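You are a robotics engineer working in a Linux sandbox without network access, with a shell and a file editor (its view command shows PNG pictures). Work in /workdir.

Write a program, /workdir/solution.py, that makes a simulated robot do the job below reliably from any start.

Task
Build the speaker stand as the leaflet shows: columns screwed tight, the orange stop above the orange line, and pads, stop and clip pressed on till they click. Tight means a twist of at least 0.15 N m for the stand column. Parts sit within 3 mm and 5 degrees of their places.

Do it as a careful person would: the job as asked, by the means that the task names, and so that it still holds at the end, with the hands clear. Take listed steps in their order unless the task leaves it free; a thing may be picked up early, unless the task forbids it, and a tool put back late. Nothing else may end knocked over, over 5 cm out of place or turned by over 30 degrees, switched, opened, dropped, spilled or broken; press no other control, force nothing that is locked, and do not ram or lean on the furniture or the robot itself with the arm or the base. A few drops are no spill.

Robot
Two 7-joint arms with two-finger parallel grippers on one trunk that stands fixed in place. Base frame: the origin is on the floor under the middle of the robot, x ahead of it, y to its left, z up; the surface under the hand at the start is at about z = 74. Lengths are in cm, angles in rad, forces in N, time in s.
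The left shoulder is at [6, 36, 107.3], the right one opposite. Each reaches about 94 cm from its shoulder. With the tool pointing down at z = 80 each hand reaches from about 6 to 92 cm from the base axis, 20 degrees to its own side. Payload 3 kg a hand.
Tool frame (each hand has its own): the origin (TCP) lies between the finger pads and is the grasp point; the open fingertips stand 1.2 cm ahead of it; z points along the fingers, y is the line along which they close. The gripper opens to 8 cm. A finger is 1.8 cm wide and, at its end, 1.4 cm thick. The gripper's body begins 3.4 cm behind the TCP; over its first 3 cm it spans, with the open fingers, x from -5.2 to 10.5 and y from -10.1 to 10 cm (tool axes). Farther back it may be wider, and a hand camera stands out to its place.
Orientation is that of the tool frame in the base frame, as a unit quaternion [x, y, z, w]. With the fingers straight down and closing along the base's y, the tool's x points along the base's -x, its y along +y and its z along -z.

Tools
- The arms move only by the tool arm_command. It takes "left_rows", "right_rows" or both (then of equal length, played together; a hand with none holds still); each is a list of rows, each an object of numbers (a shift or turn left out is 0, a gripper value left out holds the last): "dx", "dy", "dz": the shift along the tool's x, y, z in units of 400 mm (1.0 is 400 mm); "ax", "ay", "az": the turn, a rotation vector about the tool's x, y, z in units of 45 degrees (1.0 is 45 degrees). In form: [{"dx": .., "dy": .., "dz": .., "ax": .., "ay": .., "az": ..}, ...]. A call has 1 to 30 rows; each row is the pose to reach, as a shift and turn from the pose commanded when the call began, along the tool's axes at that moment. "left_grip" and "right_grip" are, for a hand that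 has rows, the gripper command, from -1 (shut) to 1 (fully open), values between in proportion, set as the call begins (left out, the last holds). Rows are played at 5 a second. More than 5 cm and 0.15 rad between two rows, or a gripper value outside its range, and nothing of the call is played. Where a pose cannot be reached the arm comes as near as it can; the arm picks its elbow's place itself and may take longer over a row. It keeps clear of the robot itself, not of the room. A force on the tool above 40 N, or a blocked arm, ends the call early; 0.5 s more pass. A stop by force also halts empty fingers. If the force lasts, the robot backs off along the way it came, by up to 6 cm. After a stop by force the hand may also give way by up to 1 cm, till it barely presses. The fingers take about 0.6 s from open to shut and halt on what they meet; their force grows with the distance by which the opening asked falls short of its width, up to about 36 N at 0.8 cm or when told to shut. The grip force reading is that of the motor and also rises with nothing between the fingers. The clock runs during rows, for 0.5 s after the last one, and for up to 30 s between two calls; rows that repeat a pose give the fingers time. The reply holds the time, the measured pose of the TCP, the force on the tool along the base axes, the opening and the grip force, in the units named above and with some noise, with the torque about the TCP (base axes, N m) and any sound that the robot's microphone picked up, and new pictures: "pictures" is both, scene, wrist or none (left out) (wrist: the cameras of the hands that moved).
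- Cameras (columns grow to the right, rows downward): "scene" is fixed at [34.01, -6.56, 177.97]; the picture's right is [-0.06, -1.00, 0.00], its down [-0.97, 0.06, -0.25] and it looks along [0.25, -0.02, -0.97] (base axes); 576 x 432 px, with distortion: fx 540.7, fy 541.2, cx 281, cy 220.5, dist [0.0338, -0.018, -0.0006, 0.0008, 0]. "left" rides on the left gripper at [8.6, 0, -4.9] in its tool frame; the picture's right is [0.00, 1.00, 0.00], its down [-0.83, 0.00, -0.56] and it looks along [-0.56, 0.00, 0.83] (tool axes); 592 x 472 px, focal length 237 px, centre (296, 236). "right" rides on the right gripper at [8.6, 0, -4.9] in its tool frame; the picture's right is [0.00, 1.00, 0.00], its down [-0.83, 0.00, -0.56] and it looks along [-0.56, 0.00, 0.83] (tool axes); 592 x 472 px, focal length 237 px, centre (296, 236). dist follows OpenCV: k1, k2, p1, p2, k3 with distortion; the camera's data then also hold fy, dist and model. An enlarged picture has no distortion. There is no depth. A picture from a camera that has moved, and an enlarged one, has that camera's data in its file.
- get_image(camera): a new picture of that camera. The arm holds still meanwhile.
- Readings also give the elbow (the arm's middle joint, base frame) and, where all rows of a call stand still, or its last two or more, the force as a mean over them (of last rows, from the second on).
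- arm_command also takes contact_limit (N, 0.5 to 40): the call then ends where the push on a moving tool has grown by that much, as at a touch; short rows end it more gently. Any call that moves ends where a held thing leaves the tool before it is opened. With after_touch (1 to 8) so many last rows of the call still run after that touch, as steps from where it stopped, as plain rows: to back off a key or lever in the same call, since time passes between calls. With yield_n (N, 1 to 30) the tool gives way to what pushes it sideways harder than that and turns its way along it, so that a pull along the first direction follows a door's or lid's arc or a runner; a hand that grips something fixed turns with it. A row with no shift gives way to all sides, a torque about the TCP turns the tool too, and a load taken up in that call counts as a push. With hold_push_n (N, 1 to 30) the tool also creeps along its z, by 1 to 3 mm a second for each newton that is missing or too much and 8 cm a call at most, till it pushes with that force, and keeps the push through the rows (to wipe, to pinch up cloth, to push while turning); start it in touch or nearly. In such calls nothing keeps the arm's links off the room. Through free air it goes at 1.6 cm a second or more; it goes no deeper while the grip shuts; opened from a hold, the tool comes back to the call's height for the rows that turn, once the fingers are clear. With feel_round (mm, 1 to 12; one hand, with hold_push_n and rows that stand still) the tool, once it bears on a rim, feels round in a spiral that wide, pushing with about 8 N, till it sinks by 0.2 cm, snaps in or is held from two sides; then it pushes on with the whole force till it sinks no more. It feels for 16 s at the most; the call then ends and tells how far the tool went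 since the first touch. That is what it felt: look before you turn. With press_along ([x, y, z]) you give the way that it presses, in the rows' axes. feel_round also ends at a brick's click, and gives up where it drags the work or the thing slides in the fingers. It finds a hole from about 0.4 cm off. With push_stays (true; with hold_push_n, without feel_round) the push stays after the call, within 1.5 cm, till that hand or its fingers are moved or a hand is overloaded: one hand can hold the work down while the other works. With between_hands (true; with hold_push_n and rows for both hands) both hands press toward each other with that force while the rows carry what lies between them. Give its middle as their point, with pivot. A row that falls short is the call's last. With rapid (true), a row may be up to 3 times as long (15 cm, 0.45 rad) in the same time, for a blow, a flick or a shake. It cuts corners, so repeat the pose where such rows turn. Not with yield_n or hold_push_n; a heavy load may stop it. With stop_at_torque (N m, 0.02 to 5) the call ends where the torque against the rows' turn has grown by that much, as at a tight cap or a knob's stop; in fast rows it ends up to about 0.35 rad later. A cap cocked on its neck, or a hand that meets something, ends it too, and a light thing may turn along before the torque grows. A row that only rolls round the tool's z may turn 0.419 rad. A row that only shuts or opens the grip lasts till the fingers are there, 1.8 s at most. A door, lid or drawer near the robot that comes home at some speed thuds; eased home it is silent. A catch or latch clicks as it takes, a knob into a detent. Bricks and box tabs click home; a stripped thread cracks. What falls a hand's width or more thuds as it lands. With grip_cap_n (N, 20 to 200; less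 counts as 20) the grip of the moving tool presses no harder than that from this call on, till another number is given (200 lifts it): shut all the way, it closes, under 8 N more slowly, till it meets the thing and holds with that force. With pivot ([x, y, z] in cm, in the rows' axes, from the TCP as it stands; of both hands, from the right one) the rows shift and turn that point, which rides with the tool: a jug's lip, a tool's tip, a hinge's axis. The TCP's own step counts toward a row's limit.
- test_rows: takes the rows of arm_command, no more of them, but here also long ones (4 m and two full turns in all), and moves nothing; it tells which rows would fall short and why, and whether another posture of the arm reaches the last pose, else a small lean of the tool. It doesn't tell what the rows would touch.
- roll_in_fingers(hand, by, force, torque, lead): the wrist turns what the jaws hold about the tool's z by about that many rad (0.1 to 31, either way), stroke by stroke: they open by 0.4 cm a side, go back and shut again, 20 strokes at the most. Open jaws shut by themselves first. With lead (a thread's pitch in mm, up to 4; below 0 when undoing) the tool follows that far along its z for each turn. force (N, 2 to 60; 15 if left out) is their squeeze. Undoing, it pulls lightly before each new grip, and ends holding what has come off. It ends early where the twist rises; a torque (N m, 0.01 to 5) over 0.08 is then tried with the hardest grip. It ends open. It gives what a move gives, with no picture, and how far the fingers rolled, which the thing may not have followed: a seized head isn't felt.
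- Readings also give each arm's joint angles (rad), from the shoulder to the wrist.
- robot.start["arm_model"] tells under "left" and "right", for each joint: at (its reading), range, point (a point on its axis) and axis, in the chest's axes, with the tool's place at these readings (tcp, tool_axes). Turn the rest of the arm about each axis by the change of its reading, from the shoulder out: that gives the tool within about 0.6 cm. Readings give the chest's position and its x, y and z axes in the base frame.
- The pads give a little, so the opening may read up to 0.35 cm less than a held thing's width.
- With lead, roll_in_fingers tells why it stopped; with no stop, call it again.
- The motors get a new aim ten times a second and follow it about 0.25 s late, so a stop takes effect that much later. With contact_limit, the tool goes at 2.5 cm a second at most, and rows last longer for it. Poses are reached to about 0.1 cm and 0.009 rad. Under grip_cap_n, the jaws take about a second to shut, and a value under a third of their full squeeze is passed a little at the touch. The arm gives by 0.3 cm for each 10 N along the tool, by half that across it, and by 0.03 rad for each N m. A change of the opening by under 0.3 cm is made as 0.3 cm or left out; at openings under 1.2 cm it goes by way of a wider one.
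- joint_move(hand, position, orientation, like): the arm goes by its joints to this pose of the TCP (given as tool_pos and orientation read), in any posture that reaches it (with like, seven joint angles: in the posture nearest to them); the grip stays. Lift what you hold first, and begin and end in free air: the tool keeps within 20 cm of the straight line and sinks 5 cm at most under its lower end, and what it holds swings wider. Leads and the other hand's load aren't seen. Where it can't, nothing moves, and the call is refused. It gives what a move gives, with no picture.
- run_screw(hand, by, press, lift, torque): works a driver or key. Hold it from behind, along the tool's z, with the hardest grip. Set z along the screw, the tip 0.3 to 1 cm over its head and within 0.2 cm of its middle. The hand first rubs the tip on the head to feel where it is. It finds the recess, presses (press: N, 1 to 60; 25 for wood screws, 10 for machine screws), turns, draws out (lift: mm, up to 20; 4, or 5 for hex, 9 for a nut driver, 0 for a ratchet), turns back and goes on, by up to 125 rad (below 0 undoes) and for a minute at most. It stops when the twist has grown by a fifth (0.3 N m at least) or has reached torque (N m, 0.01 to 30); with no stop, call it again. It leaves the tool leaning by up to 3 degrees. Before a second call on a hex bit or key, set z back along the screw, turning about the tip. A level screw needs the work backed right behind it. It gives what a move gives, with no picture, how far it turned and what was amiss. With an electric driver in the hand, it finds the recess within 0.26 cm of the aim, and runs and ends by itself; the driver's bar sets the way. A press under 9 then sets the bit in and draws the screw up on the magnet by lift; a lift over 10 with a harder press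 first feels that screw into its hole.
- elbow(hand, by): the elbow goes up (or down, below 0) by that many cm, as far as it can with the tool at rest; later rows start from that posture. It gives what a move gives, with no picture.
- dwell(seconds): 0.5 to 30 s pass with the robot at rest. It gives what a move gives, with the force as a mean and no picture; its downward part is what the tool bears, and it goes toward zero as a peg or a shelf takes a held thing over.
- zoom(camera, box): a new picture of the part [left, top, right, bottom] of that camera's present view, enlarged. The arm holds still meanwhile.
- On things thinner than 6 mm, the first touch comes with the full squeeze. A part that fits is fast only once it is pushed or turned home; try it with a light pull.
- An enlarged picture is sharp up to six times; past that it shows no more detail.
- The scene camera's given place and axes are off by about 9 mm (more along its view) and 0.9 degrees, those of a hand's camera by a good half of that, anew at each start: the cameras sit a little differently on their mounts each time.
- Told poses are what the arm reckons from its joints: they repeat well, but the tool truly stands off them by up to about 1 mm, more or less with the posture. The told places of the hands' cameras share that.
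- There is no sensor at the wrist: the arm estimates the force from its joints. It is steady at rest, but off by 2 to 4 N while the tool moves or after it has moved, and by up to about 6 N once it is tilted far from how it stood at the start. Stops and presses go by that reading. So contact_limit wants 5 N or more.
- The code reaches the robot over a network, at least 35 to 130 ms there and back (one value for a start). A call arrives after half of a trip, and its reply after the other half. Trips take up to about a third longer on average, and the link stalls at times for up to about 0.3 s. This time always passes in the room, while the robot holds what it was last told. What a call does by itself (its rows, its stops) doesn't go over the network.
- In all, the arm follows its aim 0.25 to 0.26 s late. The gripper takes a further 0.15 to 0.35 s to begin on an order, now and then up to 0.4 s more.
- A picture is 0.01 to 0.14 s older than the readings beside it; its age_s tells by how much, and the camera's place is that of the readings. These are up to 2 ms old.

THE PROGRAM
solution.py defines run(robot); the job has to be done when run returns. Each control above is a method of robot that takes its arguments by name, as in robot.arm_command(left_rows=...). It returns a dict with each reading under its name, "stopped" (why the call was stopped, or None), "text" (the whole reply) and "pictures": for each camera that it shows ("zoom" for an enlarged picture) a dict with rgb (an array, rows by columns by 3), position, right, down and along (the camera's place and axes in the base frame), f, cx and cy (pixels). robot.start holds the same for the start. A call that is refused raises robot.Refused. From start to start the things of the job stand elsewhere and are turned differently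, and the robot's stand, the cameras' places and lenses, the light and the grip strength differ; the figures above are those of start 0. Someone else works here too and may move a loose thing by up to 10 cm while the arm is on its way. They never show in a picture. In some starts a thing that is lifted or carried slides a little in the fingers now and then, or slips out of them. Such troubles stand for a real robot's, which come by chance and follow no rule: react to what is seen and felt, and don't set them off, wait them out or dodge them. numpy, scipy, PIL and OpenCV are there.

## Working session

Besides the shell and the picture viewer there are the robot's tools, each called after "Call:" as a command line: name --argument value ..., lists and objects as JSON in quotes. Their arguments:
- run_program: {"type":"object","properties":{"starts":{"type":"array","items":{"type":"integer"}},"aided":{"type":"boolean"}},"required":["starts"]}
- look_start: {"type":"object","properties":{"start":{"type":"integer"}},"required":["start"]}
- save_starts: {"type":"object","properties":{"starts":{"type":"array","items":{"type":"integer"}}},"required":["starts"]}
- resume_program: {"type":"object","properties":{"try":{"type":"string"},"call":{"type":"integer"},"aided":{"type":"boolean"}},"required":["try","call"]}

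Start 0 reads:
clock: 0.0
left_tool_pos: [62.39, 24.9, 99.98]
left_orientation: [0.002, 1.0, 0.0, 0.001]
left_contact_force: [0.0, 0.0, 0.0]
left_ft_torque: [0.0, 0.0, 0.0]
left_opening: 8.01
left_finger_force: 0.1
left_joint angles: [0.094, 0.155, 0.103, 2.063, -0.021, 0.922, 0.206]
left_elbow: [18.91, 33.9, 137.2]
right_tool_pos: [48.91, -25.67, 101.91]
right_orientation: [0.0, 1.0, 0.0, 0.0]
right_contact_force: [0.0, 0.0, 0.0]
right_ft_torque: [0.0, 0.0, 0.0]
right_opening: 8.01
right_finger_force: 0.0
right_joint angles: [0.099, -0.255, 0.136, 2.492, 0.044, 0.902, 0.202]
right_elbow: [5.79, -34.9, 139.9]
chest position: [-0.01, 0.01, 107.3]
chest axes: [[1.0, -0.0004, 0.0], [0.0004, 1.0, 0.0], [0.0, 0.0, 1.0]]
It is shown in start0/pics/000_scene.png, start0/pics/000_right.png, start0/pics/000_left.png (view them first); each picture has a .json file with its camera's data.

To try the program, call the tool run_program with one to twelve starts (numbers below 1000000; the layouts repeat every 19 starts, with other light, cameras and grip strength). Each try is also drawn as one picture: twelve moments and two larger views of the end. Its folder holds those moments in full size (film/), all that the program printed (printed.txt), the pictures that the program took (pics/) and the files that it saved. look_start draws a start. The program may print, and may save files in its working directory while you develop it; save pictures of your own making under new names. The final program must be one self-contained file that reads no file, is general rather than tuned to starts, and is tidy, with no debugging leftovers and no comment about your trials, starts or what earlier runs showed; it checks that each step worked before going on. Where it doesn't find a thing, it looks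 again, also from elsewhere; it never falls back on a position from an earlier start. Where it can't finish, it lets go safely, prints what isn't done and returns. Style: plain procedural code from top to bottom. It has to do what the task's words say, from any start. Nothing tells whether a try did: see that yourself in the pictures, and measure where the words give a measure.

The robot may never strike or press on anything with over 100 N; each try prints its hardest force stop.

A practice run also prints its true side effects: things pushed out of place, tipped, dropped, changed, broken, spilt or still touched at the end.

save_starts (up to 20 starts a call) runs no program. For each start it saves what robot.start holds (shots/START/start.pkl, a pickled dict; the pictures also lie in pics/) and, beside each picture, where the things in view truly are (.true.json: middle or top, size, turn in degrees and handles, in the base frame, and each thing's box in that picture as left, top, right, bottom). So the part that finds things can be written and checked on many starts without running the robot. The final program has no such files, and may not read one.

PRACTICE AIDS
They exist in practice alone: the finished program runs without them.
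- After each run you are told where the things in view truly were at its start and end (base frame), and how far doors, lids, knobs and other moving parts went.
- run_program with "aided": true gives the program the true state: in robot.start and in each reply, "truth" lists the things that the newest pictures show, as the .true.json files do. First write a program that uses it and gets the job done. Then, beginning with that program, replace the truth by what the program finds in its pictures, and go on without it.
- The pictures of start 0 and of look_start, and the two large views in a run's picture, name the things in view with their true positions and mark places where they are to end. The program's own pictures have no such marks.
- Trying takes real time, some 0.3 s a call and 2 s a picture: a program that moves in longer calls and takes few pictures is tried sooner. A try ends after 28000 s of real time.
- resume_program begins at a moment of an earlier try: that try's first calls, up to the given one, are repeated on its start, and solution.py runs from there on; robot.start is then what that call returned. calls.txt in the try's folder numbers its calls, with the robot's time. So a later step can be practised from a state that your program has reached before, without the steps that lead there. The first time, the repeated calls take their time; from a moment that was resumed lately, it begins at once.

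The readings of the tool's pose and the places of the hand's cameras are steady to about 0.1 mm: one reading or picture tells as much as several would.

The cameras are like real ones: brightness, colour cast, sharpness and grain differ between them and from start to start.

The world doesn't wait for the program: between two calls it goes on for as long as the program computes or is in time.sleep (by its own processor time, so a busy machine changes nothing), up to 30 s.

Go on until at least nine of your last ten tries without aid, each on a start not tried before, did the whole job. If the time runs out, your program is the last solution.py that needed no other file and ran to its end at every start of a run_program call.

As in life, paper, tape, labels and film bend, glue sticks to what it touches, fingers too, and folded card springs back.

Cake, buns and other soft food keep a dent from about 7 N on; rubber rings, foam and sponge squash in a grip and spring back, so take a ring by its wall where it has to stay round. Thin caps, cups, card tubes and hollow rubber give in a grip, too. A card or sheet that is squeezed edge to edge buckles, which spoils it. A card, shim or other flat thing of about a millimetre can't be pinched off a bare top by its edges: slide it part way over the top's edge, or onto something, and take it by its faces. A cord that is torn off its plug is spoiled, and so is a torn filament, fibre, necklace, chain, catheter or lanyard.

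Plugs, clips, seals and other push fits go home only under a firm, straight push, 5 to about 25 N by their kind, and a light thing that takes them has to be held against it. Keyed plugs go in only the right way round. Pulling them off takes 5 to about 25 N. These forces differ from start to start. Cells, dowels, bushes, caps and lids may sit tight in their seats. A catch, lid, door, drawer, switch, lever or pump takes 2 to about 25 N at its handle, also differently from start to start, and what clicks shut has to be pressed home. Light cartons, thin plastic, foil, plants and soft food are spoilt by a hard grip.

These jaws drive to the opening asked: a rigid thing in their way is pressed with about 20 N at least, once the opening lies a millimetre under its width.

```bash
cd /workdir; ls -laR . | head -50; cat start0/pics/*.json
```

```text
.:
total 16
drwxr-xr-x  4 agent agent 4096 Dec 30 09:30 .
drwxr-xr-x 22 root  root  4096 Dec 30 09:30 ..
drwxr-xr-x  2 agent agent 4096 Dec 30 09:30 pics
drwxr-xr-x  3 agent agent 4096 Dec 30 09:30 start0

./pics:
total 8
drwxr-xr-x 2 agent agent 4096 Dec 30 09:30 .
drwxr-xr-x 4 agent agent 4096 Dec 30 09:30 ..

./start0:
total 12
drwxr-xr-x 3 agent agent 4096 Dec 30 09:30 .
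drwxr-xr-x 4 agent agent 4096 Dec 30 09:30 ..
drwxr-xr-x 2 agent agent 4096 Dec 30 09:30 pics

./start0/pics:
total 1080
drwxr-xr-x 2 agent agent   4096 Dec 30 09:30 .
drwxr-xr-x 3 agent agent   4096 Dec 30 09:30 ..
-rw-r--r-- 1 agent agent    194 Jan  1  1970 000_left.json
-rw-r--r-- 1 agent agent 371042 Jan  1  1970 000_left.png
-rw-r--r-- 1 agent agent    192 Jan  1  1970 000_right.json
-rw-r--r-- 1 agent agent 391788 Jan  1  1970 000_right.png
-rw-r--r-- 1 agent agent    274 Jan  1  1970 000_scene.json
-rw-r--r-- 1 agent agent 317032 Jan  1  1970 000_scene.png
{"position": [53.81, 24.84, 104.78], "right": [0.0043, 1.0, 0.0012], "down": [0.8255, -0.0043, 0.5645], "along": [0.5645, -0.0015, -0.8255], "f": 236.6, "cx": 296.0, "cy": 236.0, "age_s": 0.035}{"position": [40.33, -25.81, 106.76], "right": [0.0019, 1.0, 0.0012], "down": [0.8262, -0.0023, 0.5633], "along": [0.5633, -0.0, -0.8262], "f": 236.6, "cx": 296.0, "cy": 236.0, "age_s": 0.041}{"position": [34.01, -6.56, 177.97], "right": [-0.0619, -0.9981, 0.0], "down": [-0.9651, 0.0599, -0.2548], "along": [0.2543, -0.0158, -0.967], "f": 540.7, "cx": 281.0, "cy": 220.5, "fy": 541.2, "dist": [0.0338, -0.018, -0.0006, 0.0008, 0], "model": "radial", "age_s": 0.022}
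```

View /workdir/start0/pics/000_scene.png

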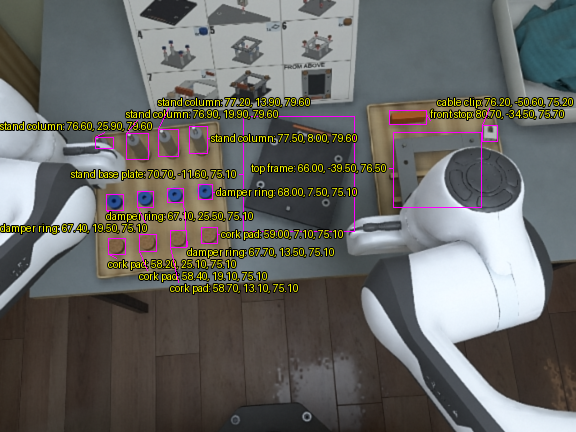

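View /workdir/start0/pics/000_right.png

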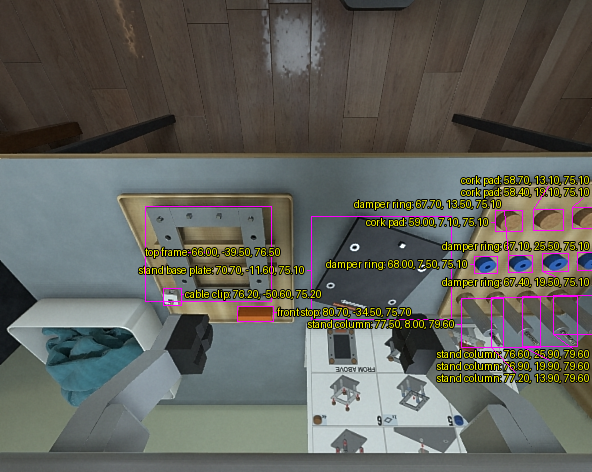

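View /workdir/start0/pics/000_left.png

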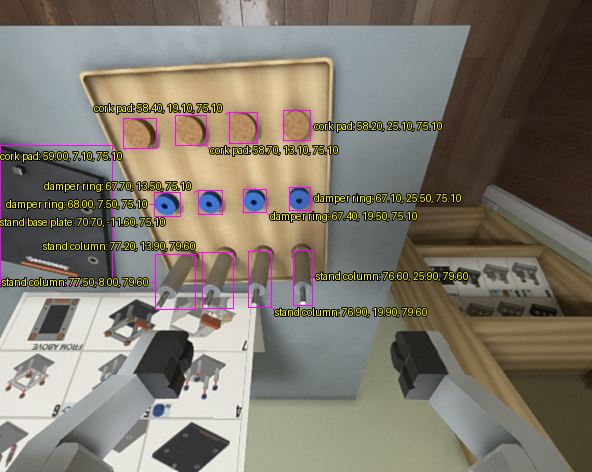

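```bash
cd /workdir; cat > solution.py <<'EOF'
import numpy as np
from PIL import Image
def run(robot):
    print(robot.start.keys())
    for k,v in robot.start.items():
        if k not in ('pictures',): print(k, v)
    for box in ([110,0,370,130],[120,0,240,60],[190,0,310,60],[250,0,370,60],[125,50,245,120],[190,50,310,120],[250,40,370,120],[230,105,370,240],[360,90,520,220],[85,110,245,290]):
        r=robot.zoom(camera='scene',box=box)
        print(r['text'])
        print(r['pictures']['zoom']['rgb'].shape)
EOF
python3 -c "import cv2,scipy,numpy,sys;print(cv2.__version__,scipy.__version__,numpy.__version__,sys.version)"; nproc; free -g
```

```text
4.12.0 1.16.1 2.3.5 3.13.15 (main, Aug  5 2026, 12:25:43) [GCC 15.3.0]
2
               total        used        free      shared  buff/cache   available
Mem:               3           0           3           0           0           3
Swap:              0           0           0
```

Call:
run_program --starts '[0]' --aided true

```text
start 0: the program ran to its end; ended at 1 s after 10 calls; force stops 0; side effects: none; picture: runs/001_start0/film.png
truly, at the start (base frame, cm): stand base plate middle [70.7, -11.6, 75.1], turned 70.0 degrees; top frame middle [66.0, -39.5, 76.5], turned -90.0 degrees; damper ring middle [67.1, 25.5, 75.1], turned -87.0 degrees; damper ring middle [67.4, 19.5, 75.1], turned -87.0 degrees; damper ring middle [67.7, 13.5, 75.1], turned -87.0 degrees; damper ring middle [68.0, 7.5, 75.1], turned -87.0 degrees; stand column middle [76.6, 25.9, 79.6], turned -87.0 degrees; cork pad middle [58.2, 25.1, 75.1], turned -87.0 degrees; stand column middle [76.9, 19.9, 79.6], turned -87.0 degrees; cork pad middle [58.4, 19.1, 75.1], turned -87.0 degrees; stand column middle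 [77.2, 13.9, 79.6], turned -87.0 degrees; cork pad middle [58.7, 13.1, 75.1], turned -87.0 degrees; stand column middle [77.5, 8.0, 79.6], turned -87.0 degrees; cork pad middle [59.0, 7.1, 75.1], turned -87.0 degrees; front stop middle [80.7, -34.5, 75.7], turned -90.0 degrees; cable clip middle [76.2, -50.6, 75.2], turned 80.0 degrees
truly, at the end (base frame, cm): stand base plate middle [70.7, -11.6, 75.1], turned 70.0 degrees; top frame middle [66.0, -39.5, 76.5], turned -90.0 degrees; damper ring middle [67.1, 25.5, 75.1], turned -87.0 degrees; damper ring middle [67.4, 19.5, 75.1], turned -87.0 degrees; damper ring middle [67.7, 13.5, 75.1], turned -87.0 degrees; damper ring middle [68.0, 7.5, 75.1], turned -87.0 degrees; stand column middle [76.6, 25.9, 79.6], turned -87.0 degrees; cork pad middle [58.2, 25.1, 75.1], turned -87.0 degrees; stand column middle [76.9, 19.9, 79.6], turned -87.0 degrees; cork pad middle [58.4, 19.1, 75.1], turned -87.0 degrees; stand column middle [77.2, 13.9, 79.6], turned -87.0 degrees; cork pad middle [58.7, 13.1, 75.1], turned -87.0 degrees; stand column middle [77.5, 8.0, 79.6], turned -87.0 degrees; cork pad middle [59.0, 7.1, 75.1], turned -87.0 degrees; front stop middle [80.7, -34.5, 75.7], turned -90.0 degrees; cable clip middle [76.2, -50.6, 75.2], turned 80.0 degrees
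, 'centre': [59.0, 7.1, 75.1], 'size': [3.0, 3.0, 1.4], 'yaw': -87.0, 'tilt': 0, 'foot_top_z': [74.4, 75.8]}, {'name': 'front stop', 'centre': [80.7, -34.5, 75.7], 'size': [7.0, 1.4, 2.6], 'yaw': -90.0, 'tilt': 0, 'foot_top_z': [74.4, 77.0]}, {'name': 'cable clip', 'centre': [76.2, -50.6, 75.2], 'size': [2.6, 1.6, 2.8], 'yaw': 80.0, 'tilt': 90, 'foot_top_z': [74.4, 76.0]}]
arm_model {'left': {'at': [0.09407, 0.15568, 0.10332, 2.0635, -0.02059, 0.92171, 0.20612], 'range': [[-2.86234, 2.86234], [-1.72788, 1.72788], [-2.86234, 2.86234], [0.10472, 3.03687], [-2.86234, 2.86234], [-0.57596, 3.12414], [-3.64774, 2.07694]], 'point': [[6.0, 36.0, 0.0], [6.0, 36.0, 0.0], [10.88, 35.54, 31.22], [18.87, 33.93, 29.94], [53.74, 26.74, 13.36], [53.74, 26.74, 13.36], [62.36, 24.92, 2.67]], 'axis': [[0.0, 0.0, -1.0], [0.0939, 0.9956, 0.0], [-0.1544, 0.0146, -0.9879], [0.1947, 0.9807, -0.016], [-0.7804, 0.1648, 0.6032], [0.207, 0.9783, 0.0005], [-0.0015, -0.0002, 1.0]], 'slides': [False, False, False, False, False, False, False], 'tcp': [62.38, 24.92, -7.33], 'tool_axes': [[-1.0, 0.0023, -0.0015], [0.0023, 1.0, 0.0002], [0.0015, 0.0002, -1.0]]}, 'right': {'at': [0.09879, -0.25412, 0.13544, 2.49181, 0.04363, 0.90216, 0.20298], 'range': [[-2.86234, 2.86234], [-1.72788, 1.72788], [-2.86234, 2.86234], [0.10472, 3.03687], [-2.86234, 2.86234], [-0.57596, 3.12414], [-3.64774, 2.07694]], 'point': [[6.0, -36.0, 0.0], [6.0, -36.0, 0.0], [-1.9, -36.78, 30.59], [5.86, -34.89, 32.64], [40.3, -27.44, 15.3], [40.3, -27.44, 15.3], [48.92, -25.66, 4.6]], 'axis': [[0.0, 0.0, 1.0], [-0.0986, 0.9951, 0.0], [-0.2502, -0.0248, 0.9679], [-0.2277, 0.9731, -0.0339], [0.7685, 0.1582, -0.6199], [-0.2014, 0.9795, 0.0003], [0.0, 0.0003, -1.0]], 'slides': [False, False, False, False, False, False, False], 'tcp': [48.92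, -25.66, -5.4], 'tool_axes': [[-1.0, 0.0001, 0.0], [0.0001, 1.0, 0.0003], [0.0, 0.0003, -1.0]]}}
2.22 times; it has an f, cx and cy of its own
(435, 576, 3)
4.82 times; it has an f, cx and cy of its own
(435, 576, 3)
4.82 times; it has an f, cx and cy of its own
(435, 576, 3)
4.82 times; it has an f, cx and cy of its own
(435, 576, 3)
4.81 times; it has an f, cx and cy of its own
(435, 576, 3)
4.81 times; it has an f, cx and cy of its own
(435, 576, 3)
4.81 times; it has an f, cx and cy of its own
(435, 576, 3)
3.23 times; it has an f, cx and cy of its own
(435, 576, 3)
3.36 times; it has an f, cx and cy of its own
(435, 576, 3)
2.42 times; it has an f, cx and cy of its own
(435, 576, 3)
```

Call:
save_starts --starts '[0,1,2,3,4,5,6,7,8,9,10,11,12,13,14,15,16,17,18]'

```text
shots/0: start.pkl, pics/000_scene.true.json, pics/000_right.true.json, pics/000_left.true.json
shots/1: start.pkl, pics/000_scene.true.json, pics/000_right.true.json, pics/000_left.true.json
shots/2: start.pkl, pics/000_scene.true.json, pics/000_right.true.json, pics/000_left.true.json
shots/3: start.pkl, pics/000_scene.true.json, pics/000_right.true.json, pics/000_left.true.json
shots/4: start.pkl, pics/000_scene.true.json, pics/000_right.true.json, pics/000_left.true.json
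shots/5: start.pkl, pics/000_scene.true.json, pics/000_right.true.json, pics/000_left.true.json
shots/6: start.pkl, pics/000_scene.true.json, pics/000_right.true.json, pics/000_left.true.json
shots/7: start.pkl, pics/000_scene.true.json, pics/000_right.true.json, pics/000_left.true.json
shots/8: start.pkl, pics/000_scene.true.json, pics/000_right.true.json, pics/000_left.true.json
shots/9: start.pkl, pics/000_scene.true.json, pics/000_right.true.json, pics/000_left.true.json
shots/10: start.pkl, pics/000_scene.true.json, pics/000_right.true.json, pics/000_left.true.json
shots/11: start.pkl, pics/000_scene.true.json, pics/000_right.true.json, pics/000_left.true.json
shots/12: start.pkl, pics/000_scene.true.json, pics/000_right.true.json, pics/000_left.true.json
shots/13: start.pkl, pics/000_scene.true.json, pics/000_right.true.json, pics/000_left.true.json
shots/14: start.pkl, pics/000_scene.true.json, pics/000_right.true.json, pics/000_left.true.json
shots/15: start.pkl, pics/000_scene.true.json, pics/000_right.true.json, pics/000_left.true.json
shots/16: start.pkl, pics/000_scene.true.json, pics/000_right.true.json, pics/000_left.true.json
shots/17: start.pkl, pics/000_scene.true.json, pics/000_right.true.json, pics/000_left.true.json
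shots/18: start.pkl, pics/000_scene.true.json, pics/000_right.true.json, pics/000_left.true.json
```

```bash
cd /workdir; ls -R runs/001_start0; cat runs/001_start0/printed.txt | cut -c1-4000 | head -40; cat runs/001_start0/calls.txt; cat shots/0/pics/000_scene.true.json
```

```text
runs/001_start0:
calls.txt
film
film.png
pics
printed.txt
solution.py

runs/001_start0/film:
00_0s.png
01_0s.png
02_0s.png
03_0s.png
04_0s.png
05_0s.png
06_1s.png
07_1s.png
08_1s.png
09_1s.png
10_1s.png
11_1s.png

runs/001_start0/pics:
000_left.json
000_left.png
000_right.json
000_right.png
000_scene.json
000_scene.png
001_zoom.json
001_zoom.png
002_zoom.json
002_zoom.png
003_zoom.json
003_zoom.png
004_zoom.json
004_zoom.png
005_zoom.json
005_zoom.png
006_zoom.json
006_zoom.png
007_zoom.json
007_zoom.png
008_zoom.json
008_zoom.png
009_zoom.json
009_zoom.png
010_zoom.json
010_zoom.png
dict_keys(['stopped', 'text', 'clock', 'left_tool_pos', 'left_orientation', 'left_contact_force', 'left_ft_torque', 'left_opening', 'left_finger_force', 'left_joint angles', 'left_elbow', 'right_tool_pos', 'right_orientation', 'right_contact_force', 'right_ft_torque', 'right_opening', 'right_finger_force', 'right_joint angles', 'right_elbow', 'chest position', 'chest axes', 'truth', 'pictures', 'arm_model'])
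stopped None
text clock: 0.0
left_tool_pos: [62.39, 24.9, 99.98]
left_orientation: [0.002, 1.0, 0.0, 0.001]
left_contact_force: [0.0, 0.0, 0.0]
left_ft_torque: [0.0, 0.0, 0.0]
left_opening: 8.01
left_finger_force: 0.1
left_joint angles: [0.094, 0.155, 0.103, 2.063, -0.021, 0.922, 0.206]
left_elbow: [18.91, 33.9, 137.2]
right_tool_pos: [48.91, -25.67, 101.91]
right_orientation: [0.0, 1.0, 0.0, 0.0]
right_contact_force: [0.0, 0.0, 0.0]
right_ft_torque: [0.0, 0.0, 0.0]
right_opening: 8.01
right_finger_force: 0.0
right_joint angles: [0.099, -0.255, 0.136, 2.492, 0.044, 0.902, 0.202]
right_elbow: [5.79, -34.9, 139.9]
chest position: [-0.01, 0.01, 107.3]
chest axes: [[1.0, -0.0004, 0.0], [0.0004, 1.0, 0.0], [0.0, 0.0, 1.0]]
clock 0.0
left_tool_pos [62.39, 24.9, 99.98]
left_orientation [0.002, 1.0, 0.0, 0.001]
left_contact_force [0.0, 0.0, 0.0]
left_ft_torque [0.0, 0.0, 0.0]
left_opening 8.01
left_finger_force 0.1
left_joint angles [0.094, 0.155, 0.103, 2.063, -0.021, 0.922, 0.206]
left_elbow [18.91, 33.9, 137.2]
right_tool_pos [48.91, -25.67, 101.91]
right_orientation [0.0, 1.0, 0.0, 0.0]
right_contact_force [0.0, 0.0, 0.0]
right_ft_torque [0.0, 0.0, 0.0]
right_opening 8.01
right_finger_force 0.0
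right_joint angles [0.099, -0.255, 0.136, 2.492, 0.044, 0.902, 0.202]
right_elbow [5.79, -34.9, 139.9]
chest position [-0.01, 0.01, 107.3]
chest axes [[1.0, -0.0004, 0.0], [0.0004, 1.0, 0.0], [0.0, 0.0, 1.0]]
1 0.1 s zoom
2 0.2 s zoom
3 0.3 s zoom
4 0.4 s zoom
5 0.5 s zoom
6 0.6 s zoom
7 0.8 s zoom
8 0.9 s zoom
9 1.0 s zoom
10 1.1 s zoom
{"time_s": 0.0, "things": [{"name": "stand base plate", "centre": [70.7, -11.6, 75.1], "size": [17.4, 20.0, 2.2], "yaw": 70.0, "tilt": 0, "foot_top_z": [74.0, 76.2], "box": [243, 116, 354, 231]}, {"name": "top frame", "centre": [66.0, -39.5, 76.5], "size": [17.0, 20.0, 1.4], "yaw": -90.0, "tilt": 0, "foot_top_z": [75.8, 77.2], "box": [393, 132, 481, 207]}, {"name": "damper ring", "centre": [67.1, 25.5, 75.1], "size": [2.8, 2.7, 1.4], "yaw": -87.0, "tilt": 0, "foot_top_z": [74.4, 75.8], "box": [106, 194, 123, 210]}, {"name": "damper ring", "centre": [67.4, 19.5, 75.1], "size": [2.8, 2.7, 1.4], "yaw": -87.0, "tilt": 0, "foot_top_z": [74.4, 75.8], "box": [137, 191, 153, 207]}, {"name": "damper ring", "centre": [67.7, 13.5, 75.1], "size": [2.8, 2.7, 1.4], "yaw": -87.0, "tilt": 0, "foot_top_z": [74.4, 75.8], "box": [167, 188, 183, 202]}, {"name": "damper ring", "centre": [68.0, 7.5, 75.1], "size": [2.8, 2.7, 1.4], "yaw": -87.0, "tilt": 0, "foot_top_z": [74.4, 75.8], "box": [198, 184, 212, 199]}, {"name": "stand column", "centre": [76.6, 25.9, 79.6], "size": [2.4, 2.4, 10.3], "yaw": -87.0, "tilt": 0, "foot_top_z": [74.5, 84.8], "box": [95, 137, 113, 148]}, {"name": "cork pad", "centre": [58.2, 25.1, 75.1], "size": [3.0, 3.0, 1.4], "yaw": -87.0, "tilt": 0, "foot_top_z": [74.4, 75.8], "box": [108, 238, 125, 254]}, {"name": "stand column", "centre": [76.9, 19.9, 79.6], "size": [2.4, 2.4, 10.3], "yaw": -87.0, "tilt": 0, "foot_top_z": [74.5, 84.8],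 "box": [126, 133, 148, 159]}, {"name": "cork pad", "centre": [58.4, 19.1, 75.1], "size": [3.0, 3.0, 1.4], "yaw": -87.0, "tilt": 0, "foot_top_z": [74.4, 75.8], "box": [139, 234, 156, 251]}, {"name": "stand column", "centre": [77.2, 13.9, 79.6], "size": [2.4, 2.4, 10.3], "yaw": -87.0, "tilt": 0, "foot_top_z": [74.5, 84.8], "box": [158, 129, 178, 156]}, {"name": "cork pad", "centre": [58.7, 13.1, 75.1], "size": [3.0, 3.0, 1.4], "yaw": -87.0, "tilt": 0, "foot_top_z": [74.4, 75.8], "box": [170, 230, 186, 247]}, {"name": "stand column", "centre": [77.5, 8.0, 79.6], "size": [2.4, 2.4, 10.3], "yaw": -87.0, "tilt": 0, "foot_top_z": [74.5, 84.8], "box": [189, 126, 207, 153]}, {"name": "cork pad", "centre": [59.0, 7.1, 75.1], "size": [3.0, 3.0, 1.4], "yaw": -87.0, "tilt": 0, "foot_top_z": [74.4, 75.8], "box": [201, 227, 217, 243]}, {"name": "front stop", "centre": [80.7, -34.5, 75.7], "size": [7.0, 1.4, 2.6], "yaw": -90.0, "tilt": 0, "foot_top_z": [74.4, 77.0], "box": [389, 110, 426, 124]}, {"name": "cable clip", "centre": [76.2, -50.6, 75.2], "size": [2.6, 1.6, 2.8], "yaw": 80.0, "tilt": 90, "foot_top_z": [74.4, 76.0], "box": [482, 125, 497, 141]}]}
```

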